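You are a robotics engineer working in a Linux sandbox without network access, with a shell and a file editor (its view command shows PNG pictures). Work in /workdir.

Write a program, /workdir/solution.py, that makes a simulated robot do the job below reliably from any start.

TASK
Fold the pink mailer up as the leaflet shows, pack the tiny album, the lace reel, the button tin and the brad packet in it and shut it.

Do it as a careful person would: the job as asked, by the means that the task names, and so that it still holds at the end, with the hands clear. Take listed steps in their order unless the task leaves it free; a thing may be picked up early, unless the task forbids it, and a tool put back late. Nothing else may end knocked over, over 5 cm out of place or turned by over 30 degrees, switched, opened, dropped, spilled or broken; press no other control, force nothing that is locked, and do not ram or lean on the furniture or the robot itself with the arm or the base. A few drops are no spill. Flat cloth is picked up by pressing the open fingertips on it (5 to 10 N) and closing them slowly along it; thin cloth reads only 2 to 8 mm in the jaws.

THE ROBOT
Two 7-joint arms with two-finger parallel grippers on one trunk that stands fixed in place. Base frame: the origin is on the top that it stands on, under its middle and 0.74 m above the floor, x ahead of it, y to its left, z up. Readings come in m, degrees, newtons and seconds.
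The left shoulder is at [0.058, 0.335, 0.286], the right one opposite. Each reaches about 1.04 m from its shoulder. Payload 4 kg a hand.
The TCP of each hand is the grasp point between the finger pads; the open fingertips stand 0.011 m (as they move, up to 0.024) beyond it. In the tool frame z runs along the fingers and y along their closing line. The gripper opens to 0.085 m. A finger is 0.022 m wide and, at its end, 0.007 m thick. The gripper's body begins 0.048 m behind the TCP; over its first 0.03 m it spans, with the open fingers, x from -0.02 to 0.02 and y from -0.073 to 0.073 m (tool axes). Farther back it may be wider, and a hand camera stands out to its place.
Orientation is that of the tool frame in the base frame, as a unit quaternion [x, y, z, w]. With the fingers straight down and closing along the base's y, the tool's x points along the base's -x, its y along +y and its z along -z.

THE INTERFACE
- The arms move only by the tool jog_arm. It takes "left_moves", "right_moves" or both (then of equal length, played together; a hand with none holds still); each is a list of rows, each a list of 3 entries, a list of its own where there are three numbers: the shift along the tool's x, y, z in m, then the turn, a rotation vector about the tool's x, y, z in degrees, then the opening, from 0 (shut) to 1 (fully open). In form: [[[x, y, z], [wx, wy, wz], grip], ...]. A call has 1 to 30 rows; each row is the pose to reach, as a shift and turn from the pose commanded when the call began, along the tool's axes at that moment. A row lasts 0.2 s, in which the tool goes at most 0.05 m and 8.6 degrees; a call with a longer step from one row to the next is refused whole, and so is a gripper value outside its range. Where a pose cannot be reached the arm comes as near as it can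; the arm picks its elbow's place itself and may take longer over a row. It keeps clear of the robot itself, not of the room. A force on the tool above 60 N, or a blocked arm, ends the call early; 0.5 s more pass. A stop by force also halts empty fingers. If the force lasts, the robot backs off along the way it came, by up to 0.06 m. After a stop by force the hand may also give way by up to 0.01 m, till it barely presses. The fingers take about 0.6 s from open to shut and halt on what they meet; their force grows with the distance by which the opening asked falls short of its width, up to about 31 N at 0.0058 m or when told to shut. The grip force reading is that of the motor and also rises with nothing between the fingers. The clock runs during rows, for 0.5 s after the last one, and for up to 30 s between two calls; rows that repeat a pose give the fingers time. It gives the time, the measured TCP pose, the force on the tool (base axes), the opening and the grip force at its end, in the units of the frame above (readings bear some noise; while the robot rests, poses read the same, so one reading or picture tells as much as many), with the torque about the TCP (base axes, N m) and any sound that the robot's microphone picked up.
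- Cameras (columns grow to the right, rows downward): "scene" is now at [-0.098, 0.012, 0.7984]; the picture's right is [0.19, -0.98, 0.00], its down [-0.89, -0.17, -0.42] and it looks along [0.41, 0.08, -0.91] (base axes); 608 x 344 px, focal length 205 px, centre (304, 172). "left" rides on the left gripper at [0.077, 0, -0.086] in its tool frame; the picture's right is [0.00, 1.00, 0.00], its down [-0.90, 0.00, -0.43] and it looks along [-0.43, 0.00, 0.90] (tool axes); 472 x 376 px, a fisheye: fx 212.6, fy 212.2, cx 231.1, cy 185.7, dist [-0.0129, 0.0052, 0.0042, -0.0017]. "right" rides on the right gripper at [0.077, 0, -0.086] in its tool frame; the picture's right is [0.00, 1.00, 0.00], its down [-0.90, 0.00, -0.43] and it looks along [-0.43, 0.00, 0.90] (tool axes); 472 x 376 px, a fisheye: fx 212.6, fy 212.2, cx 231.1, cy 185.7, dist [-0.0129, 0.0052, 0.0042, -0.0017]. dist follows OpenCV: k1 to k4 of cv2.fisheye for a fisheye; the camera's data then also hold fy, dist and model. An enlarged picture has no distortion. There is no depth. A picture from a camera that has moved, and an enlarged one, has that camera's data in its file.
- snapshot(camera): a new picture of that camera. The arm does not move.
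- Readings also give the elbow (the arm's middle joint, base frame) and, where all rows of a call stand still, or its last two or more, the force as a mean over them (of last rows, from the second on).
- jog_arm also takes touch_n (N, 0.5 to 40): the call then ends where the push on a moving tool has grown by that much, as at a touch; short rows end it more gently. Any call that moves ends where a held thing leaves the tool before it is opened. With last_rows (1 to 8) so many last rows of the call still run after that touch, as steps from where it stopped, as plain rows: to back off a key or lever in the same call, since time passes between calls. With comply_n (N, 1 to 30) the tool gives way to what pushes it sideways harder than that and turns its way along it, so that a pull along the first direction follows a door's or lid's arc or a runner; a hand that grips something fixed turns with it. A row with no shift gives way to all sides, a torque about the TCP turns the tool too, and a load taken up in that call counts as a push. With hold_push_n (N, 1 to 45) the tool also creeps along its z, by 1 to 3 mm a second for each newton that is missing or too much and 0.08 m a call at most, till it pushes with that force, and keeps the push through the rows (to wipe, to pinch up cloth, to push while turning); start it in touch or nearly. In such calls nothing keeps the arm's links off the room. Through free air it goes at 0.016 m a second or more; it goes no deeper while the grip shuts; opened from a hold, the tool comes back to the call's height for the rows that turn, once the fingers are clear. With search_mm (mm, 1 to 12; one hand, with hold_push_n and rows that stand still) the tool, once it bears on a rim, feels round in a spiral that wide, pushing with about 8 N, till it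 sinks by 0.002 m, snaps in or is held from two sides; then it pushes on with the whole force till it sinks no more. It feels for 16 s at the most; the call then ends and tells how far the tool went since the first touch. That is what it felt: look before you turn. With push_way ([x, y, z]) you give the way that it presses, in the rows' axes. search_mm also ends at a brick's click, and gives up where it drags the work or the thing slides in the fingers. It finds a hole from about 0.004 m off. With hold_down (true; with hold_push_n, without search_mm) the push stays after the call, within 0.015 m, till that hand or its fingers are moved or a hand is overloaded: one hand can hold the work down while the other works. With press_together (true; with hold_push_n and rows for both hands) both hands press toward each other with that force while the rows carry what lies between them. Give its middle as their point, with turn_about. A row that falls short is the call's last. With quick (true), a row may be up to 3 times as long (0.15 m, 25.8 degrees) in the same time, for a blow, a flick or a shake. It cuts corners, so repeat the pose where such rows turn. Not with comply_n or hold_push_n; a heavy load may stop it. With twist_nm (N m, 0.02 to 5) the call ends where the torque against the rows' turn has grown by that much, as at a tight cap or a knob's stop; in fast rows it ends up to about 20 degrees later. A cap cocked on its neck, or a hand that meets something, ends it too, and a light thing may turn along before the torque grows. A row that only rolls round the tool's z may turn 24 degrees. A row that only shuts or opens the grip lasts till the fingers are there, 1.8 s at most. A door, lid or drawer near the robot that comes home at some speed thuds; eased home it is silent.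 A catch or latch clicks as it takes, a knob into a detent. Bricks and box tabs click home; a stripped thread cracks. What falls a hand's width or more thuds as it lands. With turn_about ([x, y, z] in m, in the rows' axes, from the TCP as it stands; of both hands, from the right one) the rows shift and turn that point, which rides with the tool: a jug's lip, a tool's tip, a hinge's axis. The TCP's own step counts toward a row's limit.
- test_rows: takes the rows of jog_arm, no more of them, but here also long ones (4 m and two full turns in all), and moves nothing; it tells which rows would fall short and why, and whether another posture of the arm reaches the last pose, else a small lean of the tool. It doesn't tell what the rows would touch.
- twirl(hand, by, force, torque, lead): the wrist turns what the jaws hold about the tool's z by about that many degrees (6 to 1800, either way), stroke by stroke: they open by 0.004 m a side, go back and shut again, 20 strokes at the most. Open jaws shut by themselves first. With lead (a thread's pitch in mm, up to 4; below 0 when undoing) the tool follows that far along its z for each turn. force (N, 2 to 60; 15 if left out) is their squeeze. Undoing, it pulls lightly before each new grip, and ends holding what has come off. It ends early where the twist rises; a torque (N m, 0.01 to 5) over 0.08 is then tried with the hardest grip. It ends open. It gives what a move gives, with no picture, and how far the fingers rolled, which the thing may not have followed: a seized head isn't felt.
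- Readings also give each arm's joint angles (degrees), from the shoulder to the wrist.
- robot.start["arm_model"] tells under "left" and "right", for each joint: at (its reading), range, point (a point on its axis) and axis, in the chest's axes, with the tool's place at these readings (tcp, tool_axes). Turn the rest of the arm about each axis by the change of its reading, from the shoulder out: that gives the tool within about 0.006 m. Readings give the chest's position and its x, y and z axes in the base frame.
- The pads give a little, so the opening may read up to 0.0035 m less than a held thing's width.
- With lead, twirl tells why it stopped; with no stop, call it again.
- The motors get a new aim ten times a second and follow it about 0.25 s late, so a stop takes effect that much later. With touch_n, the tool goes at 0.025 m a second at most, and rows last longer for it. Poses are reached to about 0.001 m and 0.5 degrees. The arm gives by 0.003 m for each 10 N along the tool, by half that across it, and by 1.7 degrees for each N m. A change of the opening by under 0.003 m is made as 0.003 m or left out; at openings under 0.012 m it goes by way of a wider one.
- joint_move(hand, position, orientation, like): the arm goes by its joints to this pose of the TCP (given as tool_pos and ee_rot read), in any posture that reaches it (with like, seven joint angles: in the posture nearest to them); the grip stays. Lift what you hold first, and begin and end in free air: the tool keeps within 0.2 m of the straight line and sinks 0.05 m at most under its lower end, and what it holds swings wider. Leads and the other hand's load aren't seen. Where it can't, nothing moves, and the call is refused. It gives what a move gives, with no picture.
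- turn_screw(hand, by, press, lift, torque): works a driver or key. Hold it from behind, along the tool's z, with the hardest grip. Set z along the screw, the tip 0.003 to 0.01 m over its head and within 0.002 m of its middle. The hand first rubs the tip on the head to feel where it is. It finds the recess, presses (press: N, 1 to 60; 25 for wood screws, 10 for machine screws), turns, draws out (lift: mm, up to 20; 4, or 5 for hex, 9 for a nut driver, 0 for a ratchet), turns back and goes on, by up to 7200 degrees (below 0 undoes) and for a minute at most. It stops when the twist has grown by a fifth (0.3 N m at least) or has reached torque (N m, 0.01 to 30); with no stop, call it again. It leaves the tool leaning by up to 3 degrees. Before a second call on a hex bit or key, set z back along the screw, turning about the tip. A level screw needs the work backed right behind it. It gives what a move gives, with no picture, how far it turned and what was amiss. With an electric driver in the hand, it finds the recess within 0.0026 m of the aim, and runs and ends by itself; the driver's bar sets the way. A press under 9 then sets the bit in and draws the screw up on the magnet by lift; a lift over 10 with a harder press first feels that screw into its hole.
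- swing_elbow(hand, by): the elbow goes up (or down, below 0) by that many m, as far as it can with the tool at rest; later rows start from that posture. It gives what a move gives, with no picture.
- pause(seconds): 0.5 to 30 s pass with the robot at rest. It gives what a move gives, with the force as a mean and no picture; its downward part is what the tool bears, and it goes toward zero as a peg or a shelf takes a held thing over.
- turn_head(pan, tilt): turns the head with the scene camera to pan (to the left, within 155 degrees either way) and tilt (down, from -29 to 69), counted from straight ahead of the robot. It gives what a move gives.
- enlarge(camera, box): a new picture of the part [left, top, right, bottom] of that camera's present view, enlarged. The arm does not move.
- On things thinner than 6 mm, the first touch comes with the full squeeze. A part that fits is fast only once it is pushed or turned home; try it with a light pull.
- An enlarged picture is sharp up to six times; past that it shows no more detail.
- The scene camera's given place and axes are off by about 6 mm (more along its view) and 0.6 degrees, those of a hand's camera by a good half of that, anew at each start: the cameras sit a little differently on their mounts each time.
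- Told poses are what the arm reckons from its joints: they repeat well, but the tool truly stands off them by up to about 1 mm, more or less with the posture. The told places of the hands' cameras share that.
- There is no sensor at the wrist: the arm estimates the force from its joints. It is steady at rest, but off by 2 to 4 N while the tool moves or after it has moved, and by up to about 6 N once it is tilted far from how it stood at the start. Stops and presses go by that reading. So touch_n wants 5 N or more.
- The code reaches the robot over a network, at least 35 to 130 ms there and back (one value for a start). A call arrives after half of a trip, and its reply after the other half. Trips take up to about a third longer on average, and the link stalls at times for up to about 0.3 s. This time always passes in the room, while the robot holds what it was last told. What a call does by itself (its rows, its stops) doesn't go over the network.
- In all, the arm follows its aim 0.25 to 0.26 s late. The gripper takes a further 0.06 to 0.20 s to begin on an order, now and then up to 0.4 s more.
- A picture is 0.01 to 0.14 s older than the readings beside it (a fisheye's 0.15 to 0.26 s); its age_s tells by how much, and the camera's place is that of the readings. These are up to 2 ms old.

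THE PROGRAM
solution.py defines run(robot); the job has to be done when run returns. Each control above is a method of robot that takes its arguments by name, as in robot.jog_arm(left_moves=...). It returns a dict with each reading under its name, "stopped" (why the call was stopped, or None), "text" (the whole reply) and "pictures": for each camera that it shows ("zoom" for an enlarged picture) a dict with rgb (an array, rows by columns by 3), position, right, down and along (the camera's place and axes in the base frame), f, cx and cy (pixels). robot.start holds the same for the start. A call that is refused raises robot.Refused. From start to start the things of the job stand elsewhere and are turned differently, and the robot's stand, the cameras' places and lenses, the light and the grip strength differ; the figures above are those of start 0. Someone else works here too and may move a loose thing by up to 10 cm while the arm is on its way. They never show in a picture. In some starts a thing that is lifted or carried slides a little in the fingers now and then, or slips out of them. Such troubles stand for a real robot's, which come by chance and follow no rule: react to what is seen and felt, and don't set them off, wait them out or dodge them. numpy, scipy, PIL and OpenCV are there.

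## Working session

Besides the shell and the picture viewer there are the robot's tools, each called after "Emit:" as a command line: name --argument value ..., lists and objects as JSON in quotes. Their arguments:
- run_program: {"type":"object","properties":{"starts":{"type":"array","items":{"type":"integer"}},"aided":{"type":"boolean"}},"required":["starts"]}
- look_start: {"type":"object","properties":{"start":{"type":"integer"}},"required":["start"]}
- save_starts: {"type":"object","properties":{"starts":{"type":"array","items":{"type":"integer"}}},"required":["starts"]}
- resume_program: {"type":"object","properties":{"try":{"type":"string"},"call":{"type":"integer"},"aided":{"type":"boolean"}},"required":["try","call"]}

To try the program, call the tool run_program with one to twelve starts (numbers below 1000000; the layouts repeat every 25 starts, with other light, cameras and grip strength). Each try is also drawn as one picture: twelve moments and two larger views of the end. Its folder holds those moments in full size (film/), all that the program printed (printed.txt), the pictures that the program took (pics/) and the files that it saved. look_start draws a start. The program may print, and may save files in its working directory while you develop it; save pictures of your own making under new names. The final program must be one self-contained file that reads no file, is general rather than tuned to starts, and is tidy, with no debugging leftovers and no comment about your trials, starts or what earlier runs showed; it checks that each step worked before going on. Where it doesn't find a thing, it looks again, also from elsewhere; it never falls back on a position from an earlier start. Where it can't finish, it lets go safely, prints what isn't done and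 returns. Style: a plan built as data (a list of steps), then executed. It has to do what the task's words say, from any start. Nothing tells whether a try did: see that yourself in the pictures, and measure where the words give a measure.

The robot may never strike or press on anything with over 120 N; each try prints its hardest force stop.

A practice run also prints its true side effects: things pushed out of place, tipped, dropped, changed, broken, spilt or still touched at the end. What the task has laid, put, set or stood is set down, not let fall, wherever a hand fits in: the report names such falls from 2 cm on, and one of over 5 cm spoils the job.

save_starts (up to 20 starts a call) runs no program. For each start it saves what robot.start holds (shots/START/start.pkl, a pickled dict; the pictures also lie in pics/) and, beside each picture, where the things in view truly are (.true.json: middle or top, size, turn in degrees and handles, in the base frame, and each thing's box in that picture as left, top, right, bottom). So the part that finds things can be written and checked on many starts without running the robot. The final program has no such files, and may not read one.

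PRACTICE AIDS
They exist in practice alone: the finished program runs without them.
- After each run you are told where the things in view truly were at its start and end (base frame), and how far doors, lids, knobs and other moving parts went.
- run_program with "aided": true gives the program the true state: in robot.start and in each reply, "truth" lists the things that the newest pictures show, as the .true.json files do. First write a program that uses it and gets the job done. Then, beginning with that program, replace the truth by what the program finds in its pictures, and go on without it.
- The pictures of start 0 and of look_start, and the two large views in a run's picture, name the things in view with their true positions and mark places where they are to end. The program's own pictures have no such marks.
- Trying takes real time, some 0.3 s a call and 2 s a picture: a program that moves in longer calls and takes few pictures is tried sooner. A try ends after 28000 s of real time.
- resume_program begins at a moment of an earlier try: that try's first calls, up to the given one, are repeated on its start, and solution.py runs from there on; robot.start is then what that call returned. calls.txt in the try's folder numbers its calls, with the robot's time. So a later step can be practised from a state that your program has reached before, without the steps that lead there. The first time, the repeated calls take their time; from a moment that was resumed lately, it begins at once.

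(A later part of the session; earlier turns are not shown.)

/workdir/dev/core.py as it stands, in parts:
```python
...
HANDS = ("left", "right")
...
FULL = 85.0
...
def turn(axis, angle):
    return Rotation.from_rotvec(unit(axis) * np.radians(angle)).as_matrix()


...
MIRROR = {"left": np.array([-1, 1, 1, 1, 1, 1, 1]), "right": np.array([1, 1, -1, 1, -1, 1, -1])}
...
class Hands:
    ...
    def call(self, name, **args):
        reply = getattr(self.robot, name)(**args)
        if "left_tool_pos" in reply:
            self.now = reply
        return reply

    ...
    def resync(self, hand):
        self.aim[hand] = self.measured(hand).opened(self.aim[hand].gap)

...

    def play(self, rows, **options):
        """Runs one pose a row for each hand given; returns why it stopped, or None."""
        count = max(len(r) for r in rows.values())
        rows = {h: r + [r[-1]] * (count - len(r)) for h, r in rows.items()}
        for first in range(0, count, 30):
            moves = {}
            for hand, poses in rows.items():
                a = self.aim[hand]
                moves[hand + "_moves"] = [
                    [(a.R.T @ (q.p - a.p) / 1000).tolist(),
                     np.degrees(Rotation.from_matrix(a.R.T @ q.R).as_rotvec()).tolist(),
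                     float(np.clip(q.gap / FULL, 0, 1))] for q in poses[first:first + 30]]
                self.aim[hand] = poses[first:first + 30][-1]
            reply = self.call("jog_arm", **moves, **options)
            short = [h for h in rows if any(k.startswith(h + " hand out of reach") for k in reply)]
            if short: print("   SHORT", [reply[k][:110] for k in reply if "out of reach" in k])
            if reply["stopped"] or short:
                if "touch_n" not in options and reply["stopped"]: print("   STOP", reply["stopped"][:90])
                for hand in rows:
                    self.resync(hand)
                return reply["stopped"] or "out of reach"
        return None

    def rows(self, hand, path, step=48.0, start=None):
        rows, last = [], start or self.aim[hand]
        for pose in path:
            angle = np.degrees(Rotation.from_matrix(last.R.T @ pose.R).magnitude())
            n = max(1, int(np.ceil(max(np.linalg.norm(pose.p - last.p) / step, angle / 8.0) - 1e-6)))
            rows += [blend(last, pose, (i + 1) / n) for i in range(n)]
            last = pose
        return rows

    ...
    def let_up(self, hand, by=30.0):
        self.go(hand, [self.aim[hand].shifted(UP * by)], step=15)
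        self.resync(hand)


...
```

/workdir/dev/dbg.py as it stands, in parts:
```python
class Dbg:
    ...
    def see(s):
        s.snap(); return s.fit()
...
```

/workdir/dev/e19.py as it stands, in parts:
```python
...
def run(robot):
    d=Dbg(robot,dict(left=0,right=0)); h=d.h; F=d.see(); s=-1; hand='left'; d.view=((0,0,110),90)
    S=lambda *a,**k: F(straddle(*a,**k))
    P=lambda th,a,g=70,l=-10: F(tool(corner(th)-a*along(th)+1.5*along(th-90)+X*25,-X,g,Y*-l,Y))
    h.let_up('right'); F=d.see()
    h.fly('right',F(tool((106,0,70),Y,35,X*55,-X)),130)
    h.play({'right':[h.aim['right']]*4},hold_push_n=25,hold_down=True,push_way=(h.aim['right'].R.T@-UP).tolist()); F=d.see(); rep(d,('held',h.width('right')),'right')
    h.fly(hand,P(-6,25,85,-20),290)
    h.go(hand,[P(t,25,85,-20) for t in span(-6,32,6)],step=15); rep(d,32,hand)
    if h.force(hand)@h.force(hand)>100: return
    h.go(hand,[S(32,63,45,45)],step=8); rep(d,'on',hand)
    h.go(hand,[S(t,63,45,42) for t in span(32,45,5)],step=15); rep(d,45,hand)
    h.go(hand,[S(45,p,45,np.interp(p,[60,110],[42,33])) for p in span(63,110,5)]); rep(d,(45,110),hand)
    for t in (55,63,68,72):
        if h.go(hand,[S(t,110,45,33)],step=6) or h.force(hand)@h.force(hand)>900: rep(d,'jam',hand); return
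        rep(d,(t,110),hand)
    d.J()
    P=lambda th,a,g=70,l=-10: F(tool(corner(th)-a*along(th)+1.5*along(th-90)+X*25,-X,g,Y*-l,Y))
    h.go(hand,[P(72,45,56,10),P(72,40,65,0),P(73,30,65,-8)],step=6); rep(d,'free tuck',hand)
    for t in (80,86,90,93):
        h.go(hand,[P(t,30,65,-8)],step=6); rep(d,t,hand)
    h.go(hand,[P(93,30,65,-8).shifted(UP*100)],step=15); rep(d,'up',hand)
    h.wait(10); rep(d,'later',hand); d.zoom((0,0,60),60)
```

Emit:
resume_program --try "071_start13" --call 336 --aided true

```text
start 13: the program ran to its end; ended at 513 s after 24 calls; force stops 0; side effects: swap box flap is still touched; swap box right roll is still touched; picture: runs/073_start13/film.png
truly, at the start (base frame, m): pink mailer middle [0.298, -0.162, 0.002], turned 100.0 degrees; tiny album middle [0.271, 0.174, 0.014], turned 132.0 degrees; pink mailer inside top [0.294, -0.163, 0.003], turned 100.0 degrees; lace reel middle [0.218, 0.24, 0.014], turned 129.0 degrees; button tin middle [0.349, 0.236, 0.014], turned 121.0 degrees; brad packet middle [0.298, 0.3, 0.013], turned 125.0 degrees; pink mailer right front ear middle [0.37, -0.012, 0.002], turned to -0.0 degrees (shut 90.0, open 0.0); pink mailer right outer wall middle [0.273, -0.024, 0.002], turned to 0.0 degrees (shut 90.0, open 0.0); pink mailer front wall middle [0.395, -0.144, 0.002], turned to 0.0 degrees (shut 90.0, open 0.0); pink mailer right wall top middle [0.266, 0.012, 0.002], turned to 0.0 degrees (shut 90.0, open 0.0); pink mailer right inner wall middle [0.26, 0.046, 0.002], turned to 0.0 degrees (shut 90.0, open 0.0); wooden goods platter middle [0.285, 0.236, 0.005], turned 129.0 degrees; pink mailer right back ear middle [0.178, -0.047, 0.002], turned to 0.0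 degrees (shut 90.0, open 0.0); pink mailer back wall middle [0.201, -0.18, 0.002], turned to -0.0 degrees (shut 90.0, open 0.0); pink mailer left front ear middle [0.419, -0.277, 0.002], turned to -0.0 degrees (shut 90.0, open 0.0); pink mailer left outer wall middle [0.324, -0.301, 0.002], turned to 0.0 degrees (shut 90.0, open 0.0)
truly, at the end (base frame, m): pink mailer middle [0.43, -0.009, 0.002], turned -90.0 degrees; tiny album middle [0.271, 0.174, 0.014], turned 132.0 degrees; lace reel middle [0.218, 0.24, 0.014], turned 129.0 degrees; button tin middle [0.349, 0.236, 0.014], turned 121.0 degrees; brad packet middle [0.298, 0.3, 0.013], turned 125.0 degrees; pink mailer right wall top middle [0.43, -0.114, 0.067], turned to 81.8 degrees (shut 90.0, open 0.0); pink mailer tuck flap middle [0.374, -0.009, 0.099], turned to 105.6 degrees (shut 90.0, open 0.0); pink mailer right outer wall middle [0.43, -0.118, 0.034], turned to 90.4 degrees (shut 90.0, open 0.0); pink mailer right lid wing middle [0.425, -0.107, 0.076], turned to 89.0 degrees (shut 90.0, open 0.0); pink mailer right inner wall middle [0.43, -0.11, 0.035], turned to 97.5 degrees (shut 90.0, open 0.0); pink mailer lid middle [0.438, -0.009, 0.097], turned to 60.5 degrees (shut 90.0, open 0.0); pink mailer front wall middle [0.363, -0.009, 0.034], turned to 90.5 degrees (shut 90.0, open 0.0); pink mailer left lid wing middle [0.425, 0.087, 0.077], turned to 92.1 degrees (shut 90.0, open 0.0); pink mailer back wall middle [0.496, -0.009, 0.034], turned to 91.2 degrees (shut 90.0, open 0.0); pink mailer left wall top middle [0.43, 0.096, 0.067], turned to 89.0 degrees (shut 90.0, open 0.0); pink mailer left inner wall middle [0.43, 0.092, 0.035], turned to 90.3 degrees (shut 90.0, open 0.0)
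truly, parts that move: pink mailer right front ear turns from 90 (shut) to 0 (open) degrees: -0 at the start, -0 to -0 on the way, -0 at the end; pink mailer right outer wall turns from 90 (shut) to 0 (open) degrees: 0 at the start, 0 to 90.4 on the way, 90.4 at the end; pink mailer front wall turns from 90 (shut) to 0 (open) degrees: 0 at the start, 0 to 90.5 on the way, 90.5 at the end; pink mailer right wall top turns from 90 (shut) to 0 (open) degrees: 0 at the start, 0 to 82.9 on the way, 81.8 at the end; pink mailer right inner wall turns from 90 (shut) to 0 (open) degrees: 0 at the start, 0 to 97.5 on the way, 97.5 at the end; pink mailer right back ear turns from 90 (shut) to 0 (open) degrees: 0 at the start, 0 to 0 on the way, 0 at the end; pink mailer back wall turns from 90 (shut) to 0 (open) degrees: -0 at the start, -0 to 91.2 on the way, 91.2 at the end; pink mailer left front ear turns from 90 (shut) to 0 (open) degrees: -0 at the start, -0 to -0 on the way, -0 at the end
   fly right [-10.  39.  -0. 121. -67.  61.  67.] [-11.  39.  -1. 120. -67.  61.  66.] None
('held', 39.1) bw=90 fw=90 liw=90 llw=92 riw=98 rlw=87 row=90 rwt=82 tf=63 F [ 1  3 21] err [-1  0 -5] [430, -10, 2] -90.0
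   fly left [  35.   50.   -0.   34.  -12.  112. -128.] [  35.   50.    2.   34.  -14.  113. -127.] None
32 bw=91 fw=90 llw=92 lwt=89 l=29 riw=98 rlw=87 row=90 rwt=82 tf=63 F [-1  3  0] err [0 1 1] [430, -10, 2] -90.0
on bw=91 fw=90 llw=92 lwt=89 l=28 riw=98 rlw=87 row=90 rwt=82 tf=65 F [ 1 -1  2] err [0 0 2] [430, -10, 2] -90.0
45 bw=91 fw=90 llw=92 lwt=89 l=42 riw=98 rlw=89 row=90 rwt=82 tf=66 F [1 2 3] err [1 1 1] [430, -10, 2] -90.0
(45, 110) bw=91 fw=90 llw=92 lwt=89 l=43 riw=98 rlw=89 row=90 rwt=82 tf=110 F [ 1 -1  2] err [1 0 1] [430, -10, 2] -90.0
(55, 110) bw=91 fw=90 llw=92 lwt=89 l=52 riw=98 rlw=89 row=90 rwt=82 tf=111 F [0 1 2] err [1 0 1] [430, -10, 2] -90.0
   STOP stopped in row 3 (left hand): the held thing left the tool; the commanded pose is now the 
jam bw=91 fw=90 llw=92 lwt=89 l=61 riw=98 rlw=89 row=90 rwt=82 tf=106 F [ 0 -1  2] err [0 0 0] [430, -9, 2] -90.0
```

```bash
cd /workdir; tail -2 runs/073_start13/calls.txt; python3 - <<'EOF'
c=open('dev/core.py').read()
a=c.index("    def play(self"); b=c.index("    def rows(self")
c=c[:a]+'''    def play(self, rows, **options):
        """Runs one pose a row for each hand given; returns why it stopped, or None."""
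        (hand, poses), = rows.items()
        while poses:
            a, part, poses = self.aim[hand], poses[:30], poses[30:]
            moves = [[(a.R.T @ (q.p - a.p) / 1000).tolist(),
                      np.degrees(Rotation.from_matrix(a.R.T @ q.R).as_rotvec()).tolist(),
                      float(np.clip(q.gap / FULL, 0, 1))] for q in part]
            self.aim[hand] = part[-1]
            reply = self.call("jog_arm", **{hand + "_moves": moves}, **options)
            short = any(k.startswith(hand + " hand out of reach") for k in reply)
            if short: print("   SHORT", [reply[k][:110] for k in reply if "out of reach" in k])
            if reply["stopped"] or short:
                if "touch_n" not in options and reply["stopped"]: print("   STOP", reply["stopped"][:90])
                self.resync(hand)
                if "left the tool" not in (reply["stopped"] or ""):
                    return reply["stopped"] or "out of reach"
                poses = self.rows(hand, part[int(reply["stopped"].split()[3]) - 1:] + poses)
        return None

'''+c[b:]
open('dev/core.py','w').write(c)
f=open('dev/e19.py').read()
a=f.index("    h.let_up('right'); F=d.see()"); b=f.index("    for t in (55,63,68,72)")
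f=f[:a]+"    h.aim['right'].gap=35; h.aim['left'].gap=50\n"+f[b:].replace("(55,63,68,72)","(63,68,73)")
open('dev/e20.py','w').write(f)
EOF
cat dev/core.py dev/dbg.py dev/e20.py > solution.py
```

```text
359 513.0 s jog_arm
360 513.0 s enlarge
```

Emit:
resume_program --try "073_start13" --call 360 --aided true

```text
start 13: the program ran to its end; ended at 537 s after 23 calls; force stops 0; side effects: swap box right roll is still touched; picture: runs/074_start13/film.png
truly, at the start (base frame, m): pink mailer middle [0.298, -0.162, 0.002], turned 100.0 degrees; tiny album middle [0.271, 0.174, 0.014], turned 132.0 degrees; pink mailer inside top [0.294, -0.163, 0.003], turned 100.0 degrees; lace reel middle [0.218, 0.24, 0.014], turned 129.0 degrees; button tin middle [0.349, 0.236, 0.014], turned 121.0 degrees; brad packet middle [0.298, 0.3, 0.013], turned 125.0 degrees; pink mailer right front ear middle [0.37, -0.012, 0.002], turned to -0.0 degrees (shut 90.0, open 0.0); pink mailer right outer wall middle [0.273, -0.024, 0.002], turned to 0.0 degrees (shut 90.0, open 0.0); pink mailer front wall middle [0.395, -0.144, 0.002], turned to 0.0 degrees (shut 90.0, open 0.0); pink mailer right wall top middle [0.266, 0.012, 0.002], turned to 0.0 degrees (shut 90.0, open 0.0); pink mailer right inner wall middle [0.26, 0.046, 0.002], turned to 0.0 degrees (shut 90.0, open 0.0); wooden goods platter middle [0.285, 0.236, 0.005], turned 129.0 degrees; pink mailer right back ear middle [0.178, -0.047, 0.002], turned to 0.0 degrees (shut 90.0, open 0.0); pink mailer back wall middle [0.201, -0.18, 0.002], turned to -0.0 degrees (shut 90.0, open 0.0); pink mailer left front ear middle [0.419, -0.277, 0.002], turned to -0.0 degrees (shut 90.0, open 0.0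); pink mailer left outer wall middle [0.324, -0.301, 0.002], turned to 0.0 degrees (shut 90.0, open 0.0)
truly, at the end (base frame, m): pink mailer middle [0.43, -0.009, 0.002], turned -90.0 degrees; tiny album middle [0.271, 0.174, 0.014], turned 132.0 degrees; lace reel middle [0.218, 0.24, 0.014], turned 129.0 degrees; button tin middle [0.349, 0.236, 0.014], turned 121.0 degrees; brad packet middle [0.298, 0.3, 0.013], turned 125.0 degrees; pink mailer right wall top middle [0.43, -0.113, 0.067], turned to 81.9 degrees (shut 90.0, open 0.0); pink mailer right outer wall middle [0.43, -0.117, 0.034], turned to 90.4 degrees (shut 90.0, open 0.0); pink mailer right inner wall middle [0.43, -0.11, 0.035], turned to 97.4 degrees (shut 90.0, open 0.0); pink mailer right lid wing middle [0.43, -0.106, 0.04], turned to 89.2 degrees (shut 90.0, open 0.0); pink mailer lid middle [0.43, -0.009, 0.064], turned to 90.9 degrees (shut 90.0, open 0.0); pink mailer tuck flap middle [0.366, -0.009, 0.033], turned to 88.7 degrees (shut 90.0, open 0.0); pink mailer front wall middle [0.363, -0.009, 0.034], turned to 89.3 degrees (shut 90.0, open 0.0); pink mailer back wall middle [0.496, -0.009, 0.034], turned to 91.1 degrees (shut 90.0, open 0.0); pink mailer left wall top middle [0.43, 0.096, 0.067], turned to 88.9 degrees (shut 90.0, open 0.0); pink mailer left lid wing middle [0.43, 0.087, 0.04], turned to 92.0 degrees (shut 90.0, open 0.0); pink mailer left inner wall middle [0.43, 0.092, 0.035], turned to 90.4 degrees (shut 90.0, open 0.0)
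truly, parts that move: pink mailer right front ear turns from 90 (shut) to 0 (open) degrees: -0 at the start, -0 to -0 on the way, -0 at the end; pink mailer right outer wall turns from 90 (shut) to 0 (open) degrees: 0 at the start, 0 to 90.4 on the way, 90.4 at the end; pink mailer front wall turns from 90 (shut) to 0 (open) degrees: 0 at the start, 0 to 90.5 on the way, 89.3 at the end; pink mailer right wall top turns from 90 (shut) to 0 (open) degrees: 0 at the start, 0 to 82.9 on the way, 81.9 at the end; pink mailer right inner wall turns from 90 (shut) to 0 (open) degrees: 0 at the start, 0 to 97.5 on the way, 97.4 at the end; pink mailer right back ear turns from 90 (shut) to 0 (open) degrees: 0 at the start, 0 to 0 on the way, 0 at the end; pink mailer back wall turns from 90 (shut) to 0 (open) degrees: -0 at the start, -0 to 91.2 on the way, 91.1 at the end; pink mailer left front ear turns from 90 (shut) to 0 (open) degrees: -0 at the start, -0 to -0 on the way, -0 at the end
   STOP stopped in row 1 (left hand): the held thing left the tool; the commanded pose is now the 
(63, 110) bw=91 fw=90 llw=92 lwt=89 l=61 riw=98 rlw=89 row=90 rwt=82 tf=107 F [ 1 -2  2] err [ 1 -1  0] [430, -9, 2] -90.0
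(68, 110) bw=91 fw=90 llw=92 lwt=89 l=66 riw=98 rlw=89 row=90 rwt=82 tf=111 F [ 0 -1  3] err [0 1 0] [430, -9, 2] -90.0
(73, 110) bw=91 fw=90 llw=92 lwt=89 l=71 riw=97 rlw=89 row=90 rwt=82 tf=111 F [ 1 -1  4] err [0 1 0] [430, -9, 2] -90.0
   left [85, 36, 32, 113, 11, 22, -160] [420.0, 22.0, 164.0] [420.0, 31.0, -165.0]
   right [-14, 53, -3, 120, -73, 57, 81] [380.0, 55.0, 81.0] [380.0, 59.0, 82.0]
free tuck bw=91 fw=90 llw=92 lwt=89 l=71 riw=97 rlw=89 row=90 rwt=82 tf=103 F [0 1 2] err [0 2 0] [430, -9, 2] -90.0
80 bw=91 fw=90 llw=92 lwt=89 l=78 riw=97 rlw=89 row=90 rwt=82 tf=99 F [ 0 -1  4] err [0 1 0] [430, -9, 2] -90.0
86 bw=91 fw=90 llw=92 lwt=89 l=85 riw=97 rlw=89 row=90 rwt=82 tf=94 F [0 1 3] err [0 1 0] [430, -9, 2] -90.0
90 bw=91 fw=89 llw=92 lwt=89 l=89 riw=97 rlw=89 row=90 rwt=82 tf=90 F [-1  0  3] err [0 1 0] [430, -9, 2] -90.0
93 bw=91 fw=89 llw=92 lwt=89 l=91 riw=97 rlw=89 row=90 rwt=82 tf=89 F [0 0 6] err [0 2 2] [430, -9, 2] -90.0
up bw=91 fw=89 llw=92 lwt=89 l=91 riw=97 rlw=89 row=90 rwt=82 tf=89 F [ 1  0 -1] err [ 0  1 -1] [430, -9, 2] -90.0
later bw=91 fw=89 llw=92 lwt=89 l=91 riw=97 rlw=89 row=90 rwt=82 tf=89 F [ 1  0 -2] err [ 0  0 -1] [430, -9, 2] -90.0
```

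```bash
cd /workdir; cat tops.py; cat geo.py; python3 -c "
import cv2;print(cv2.imread('pics/tops.png').shape)"; ls shots/0 shots/0/pics; cat shots/0/pics/*scene.true.json | head -c 2500
```

```text
import pickle,numpy as np,cv2
X,Y=np.meshgrid(np.arange(.85,-.35,-.003),np.arange(.65,-.65,-.003),indexing='ij')
P=np.dstack([X,Y,0*X]);ims=[]
for s in range(25):
    c=pickle.load(open(f'shots/{s}/start.pkl','rb'))['pictures']['scene']
    d=P-c['position'];z=d@c['along']
    u=c['cx']+c['f']*(d@c['right'])/z;v=c['cy']+c['f']*(d@c['down'])/z
    im=cv2.remap(c['rgb'][:,:,::-1].copy(),u.astype('f'),v.astype('f'),cv2.INTER_LINEAR)
    px=lambda x,y:(int((.65-y)/.003),int((.85-x)/.003))
    for p in((0,0),(.06,.33),(.06,-.33)):cv2.circle(im,px(*p),15,(255,0,0),2)
    cv2.line(im,px(.5,.65),px(.5,-.65),(0,255,0),1)
    cv2.putText(im,str(s),(5,25),0,0.9,(0,255,255),2);ims.append(im)
cv2.imwrite('pics/tops.png',cv2.resize(np.vstack([np.hstack(ims[i*5:i*5+5]) for i in range(5)]),None,fx=.9,fy=.9,interpolation=cv2.INTER_AREA))
import json,numpy as np,glob,collections
D=collections.defaultdict(list)
for s in range(25):
    T={}
    for c in ['scene','left','right']:
        for t in json.load(open(f'shots/{s}/pics/000_{c}.true.json'))['things']: T[t['name']]=t
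    m=T['pink mailer']; a=np.radians(m['yaw']); R=np.array([[np.cos(a),-np.sin(a),0],[np.sin(a),np.cos(a),0],[0,0,1]]); c=np.array(m['centre']);c[2]=0
    for n,t in T.items():
        if 'pink' in n:
            for k in ('centre','pivot','top'):
                if k in t: D[n,k].append((np.array(t[k])-c)@R)
            if 'handles' in t: D[n,'handle'].append((np.array(t['handles'][0])-c)@R)
            if 'axis' in t: D[n,'axis'].append(np.array(t['axis'])@R)
for k in sorted(D): print(k,len(D[k]),np.round(np.mean(D[k],0)*1000,1),np.round(np.std(D[k],0)*1000,1))
(1800, 1953, 3)
shots/0:
pics
start.pkl

shots/0/pics:
000_left.json
000_left.png
000_left.true.json
000_right.json
000_right.png
000_right.true.json
000_scene.json
000_scene.png
000_scene.true.json
{"time_s": 0.0, "things": [{"name": "pink mailer", "centre": [0.312, -0.195, 0.002], "size": [0.216, 0.133, 0.003], "yaw": 128.0, "tilt": 0, "foot_top_z": [0.0, 0.003], "box": [341, 153, 400, 199]}, {"name": "tiny album", "centre": [0.343, 0.294, 0.014], "size": [0.054, 0.07, 0.02], "yaw": -107.0, "tilt": 0, "foot_top_z": [0.004, 0.024], "box": [252, 138, 271, 157]}, {"name": "pink mailer inside", "top": [0.309, -0.198, 0.003], "size": [0.172, 0.106], "yaw": 128.0}, {"name": "lace reel", "centre": [0.314, 0.213, 0.014], "size": [0.046, 0.046, 0.019], "yaw": -110.0, "tilt": 0, "foot_top_z": [0.004, 0.023], "box": [272, 151, 283, 162]}, {"name": "button tin", "centre": [0.249, 0.327, 0.014], "size": [0.044, 0.044, 0.019], "yaw": -118.0, "tilt": 0, "foot_top_z": [0.004, 0.023], "box": [242, 159, 253, 170]}, {"name": "brad packet", "centre": [0.221, 0.25, 0.013], "size": [0.036, 0.052, 0.018], "yaw": -114.0, "tilt": 0, "foot_top_z": [0.004, 0.022], "box": [256, 166, 271, 181]}, {"name": "pink mailer front wall", "centre":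 [0.39, -0.135, 0.002], "moves": "turns", "axis": [0.61, -0.79, 0.0], "pivot": [0.365, -0.155, 0.002], "now": 0.0, "shut_open": [90.0, 0.0], "box": [334, 142, 380, 172]}, {"name": "wooden goods platter", "centre": [0.282, 0.273, 0.005], "size": [0.16, 0.2, 0.009], "yaw": -110.0, "tilt": 0, "foot_top_z": [0.0, 0.009], "box": [235, 137, 290, 188]}, {"name": "pink mailer left front ear", "centre": [0.472, -0.242, 0.002], "handles": [[0.484, -0.264, 0.002]], "moves": "turns", "axis": [-0.79, -0.61, 0.0], "pivot": [0.455, -0.217, 0.002], "now": -0.0, "shut_open": [90.0, 0.0], "box": [373, 140, 391, 153]}, {"name": "pink mailer right front ear", "centre": [0.307, -0.029, 0.002], "handles": [[0.289, -0.012, 0.002]], "moves": "turns", "axis": [0.79, 0.61, 0.0], "pivot": [0.327, -0.051, 0.002], "now": -0.0, "shut_open": [90.0, 0.0], "box": [323, 160, 340, 177]}, {"name": "pink mailer left outer wall", "centre": [0.399, -0.307, 0.002], "moves": "turns", "axis": [-0.79, -0.61, 0.0], "pivot": [0.379, -0.281, 0.002], "now": 0.0, "shut_open": [90.0, 0.0], "box": [382, 147, 412, 177]}, {"name": "pink mailer right outer wall", "centre": [0.226, -0.084, 0.002], "moves": "turns", "axis": [0.79, 0.61, 0.0], "pivot": [0.246, -0.11, 0.002], "now": 0.0, "shut_open": [90.0, 0.0], "box": [327, 172, 357, 206]}, {"name": "pink mailer left wall top", "centre": [0.42, -0.335, 0.002], "moves": "turns", "axis": [-0.79, -0.61, 0.0], "pivot": [0.418, -0.332, 0.002], "now": 0
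```

View /workdir/pics/tops.png

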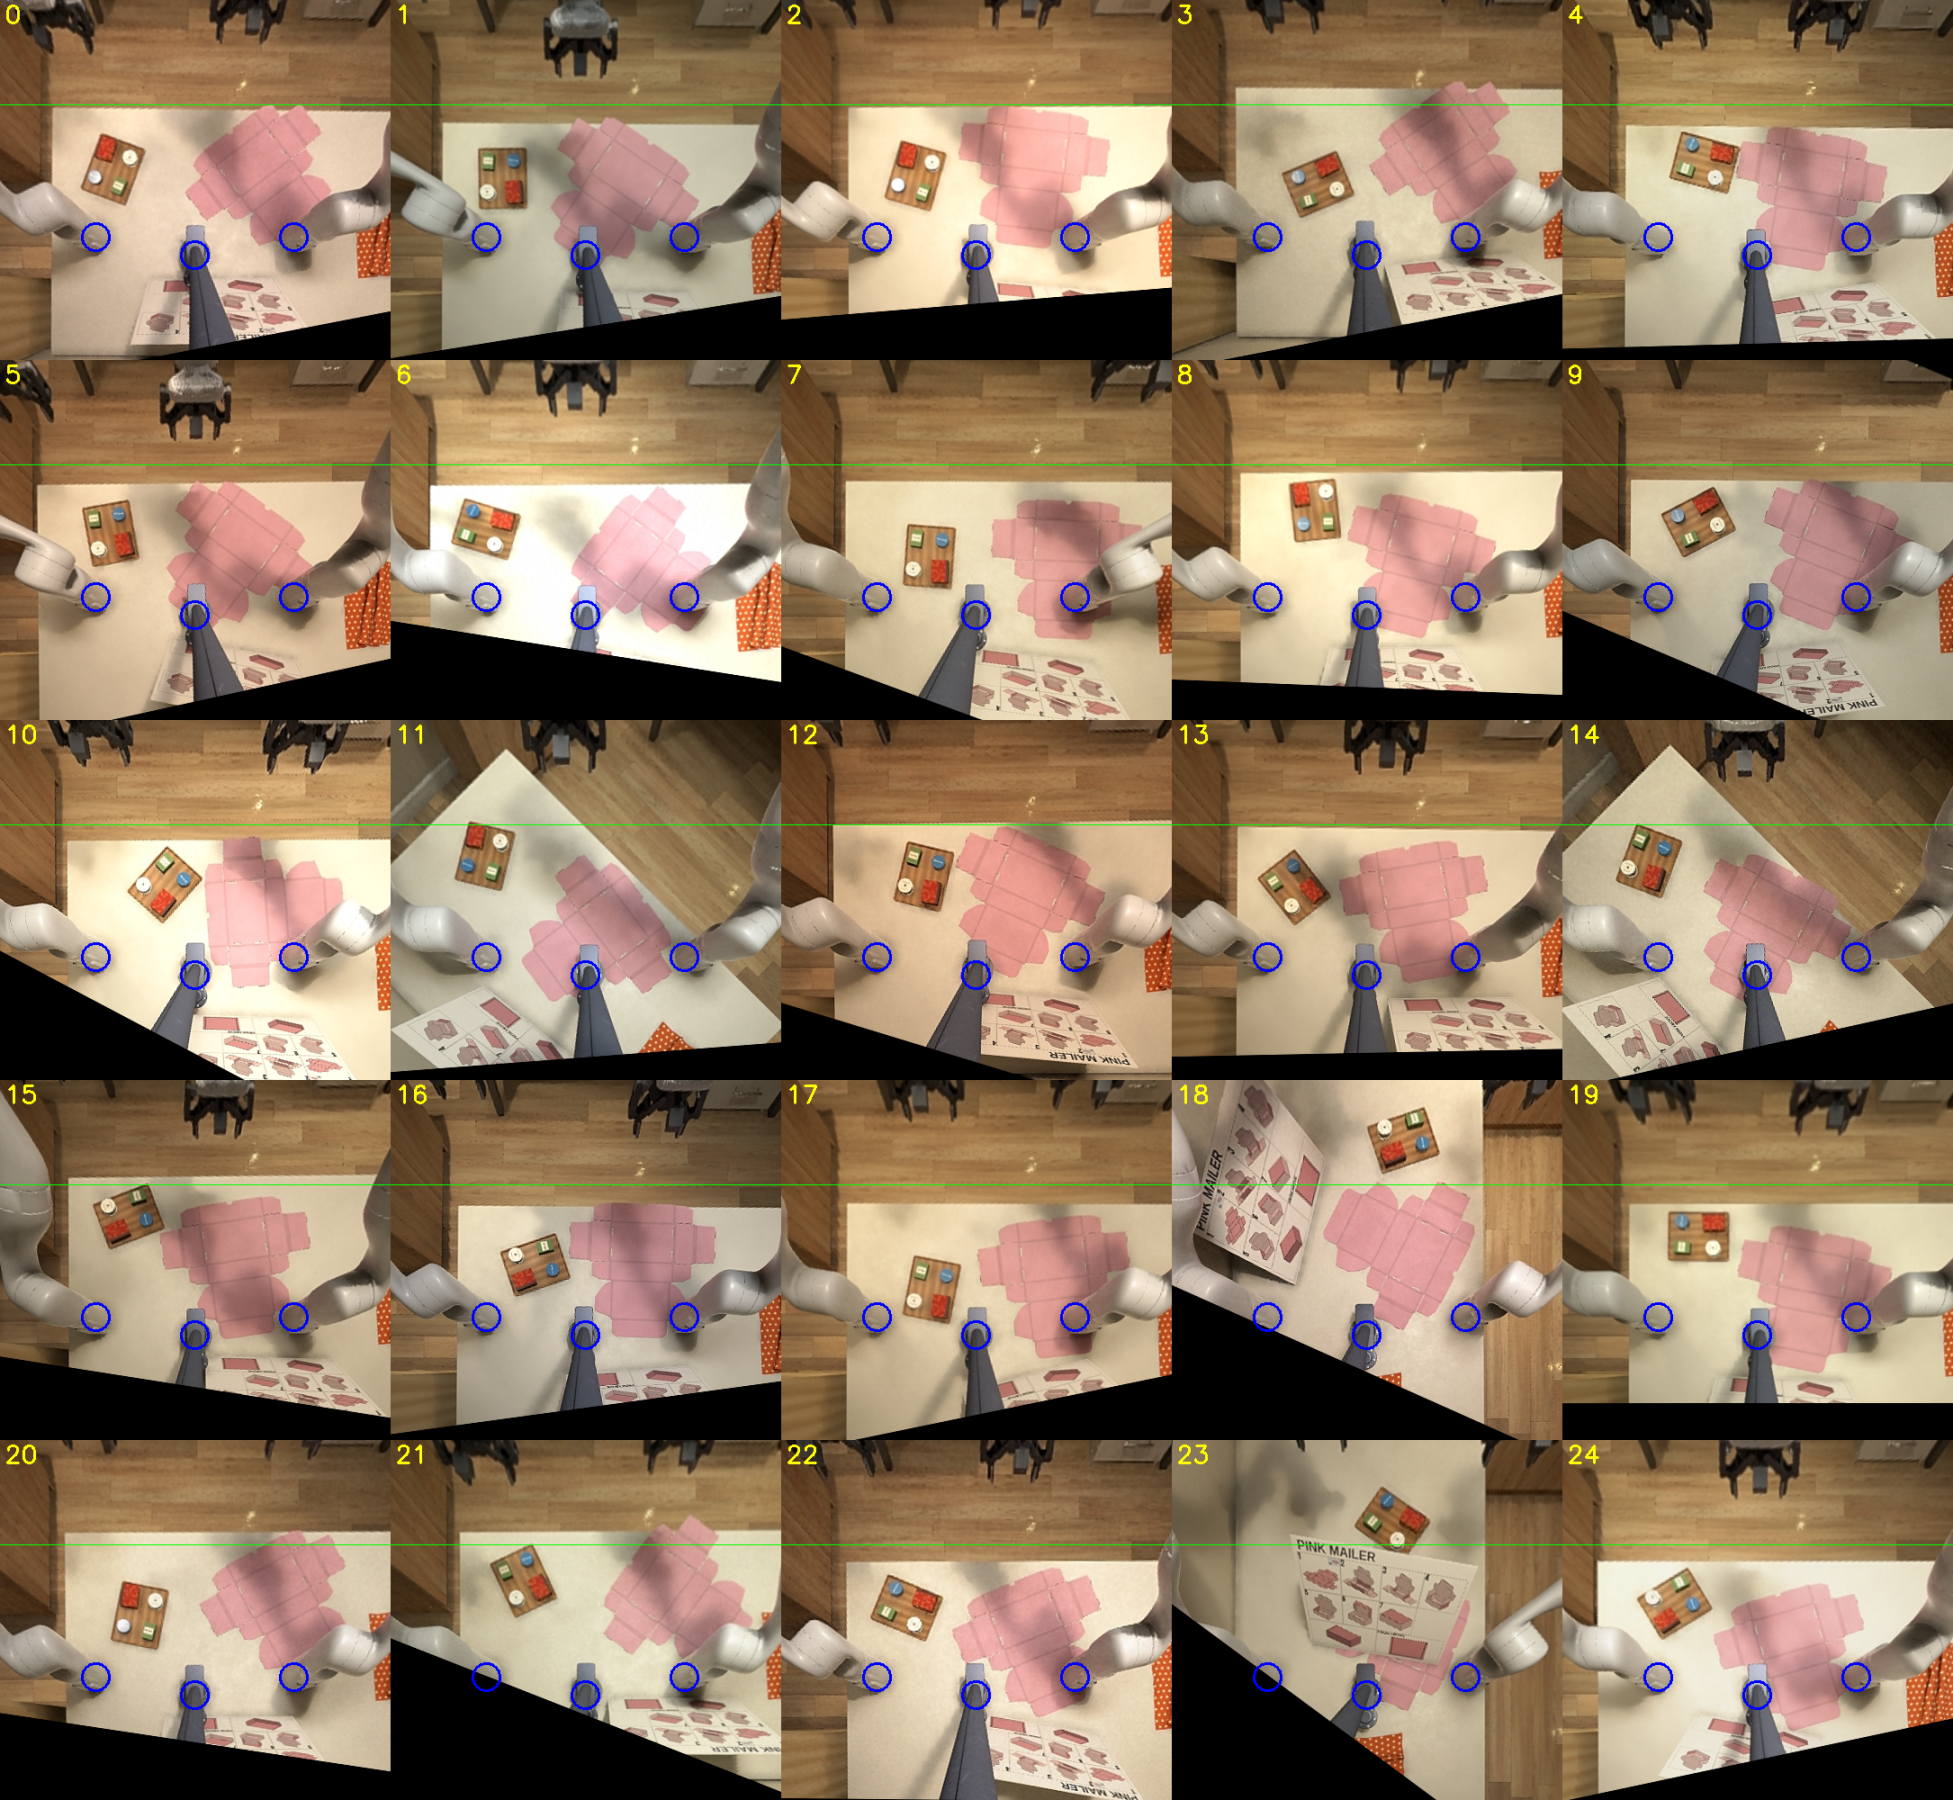

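```bash
cd /workdir; ls runs/07[1-4]*/moves.pkl; cat > /tmp/k2.py <<'EOF'
import pickle,glob,sys
exec(open('dev/core.py').read())
def load(f):
    with open(f,'rb') as h:
        while True:
            try: yield pickle.load(h)
            except EOFError: return
LINK=[0,0,421,0,314,0,309.5]
def fk(a):
    R=np.eye(3);p=np.zeros(3);P=[];A=[]
    for i in range(7):
        k=2-i%2; P.append(p); A.append(R[:,k]); R=R@turn(np.eye(3)[k],a[i]) if a[i] else R; p=p+R[:,2]*LINK[i]
    return p,R*[-1,-1,1],np.array(P),np.array(A)
def sim(hand,q,rows,W,pull=0):
    a=q*MIRROR[hand]; p0,R0,_,_=fk(a)
    for s,w,g in rows:
        p=p0+R0@np.array(s)*1000; R=R0@Rotation.from_rotvec(np.radians(w)).as_matrix()
        for it in range(3):
            t,Q,P,A=fk(a); e=np.r_[(p-t)/1000,Rotation.from_matrix(R@Q.T).as_rotvec()]/(3-it if it<2 else 1)
            J=np.vstack([np.cross(A,t-P).T/1000,A.T]); Ji=(W[:,None]*J.T)@np.linalg.inv(J@(W[:,None]*J.T)+1e-6*np.eye(6))
            a=a+np.degrees(Ji@e)
    return a*MIRROR[hand]
for f in sorted(glob.glob('runs/07*/moves.pkl')):
    for n,a,b,r in load(f):
        if n!='jog_arm' or r['stopped'] or 'hold_push_n' in a: continue
        for h in HANDS:
            if h+'_moves' in a:
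                q0=np.array(b[h+'_joint angles']);q1=np.array(r[h+'_joint angles'])
                if abs(q1-q0).max()>20:
                    q=sim(h,q0,a[h+'_moves'],np.ones(7))
                    print(h,len(a[h+'_moves']),q0.round().astype(int),(q1-q0).round().astype(int),(q-q1).round().astype(int))
EOF
python3 /tmp/k2.py
```

```text
runs/071_start13/moves.pkl
runs/072_start13/moves.pkl
runs/073_start13/moves.pkl
runs/074_start13/moves.pkl
right 3 [  26   13    0  109   -9   55 -110] [ -1  14  -2  11  -4 -24   6] [0 0 0 0 0 0 0]
left 12 [ -6  25   0 128 -66  46 -28] [ 16   8  -4  10 -68   0  56] [0 0 0 0 0 1 1]
left 12 [  10   33   -4  138 -134   46   28] [-20  -7  -3 -12  70  -4 -59] [ 4  0  4  0 -1  2  0]
left 4 [-10  26  -7 127 -64  43 -32] [  3 -19   4 -15  19  22 -33] [-1  0  0  0  0  0  1]
left 4 [  52   28    8  104   -5   43 -132] [ -7   3  -3 -13  -5  23   6] [ 1 -2  0  1  1 -1 -1]
left 7 [  85   36   32  113   11   22 -160] [-36   2 -27 -23 -22  36  32] [-1 -1 -1  1  0  0  0]
```

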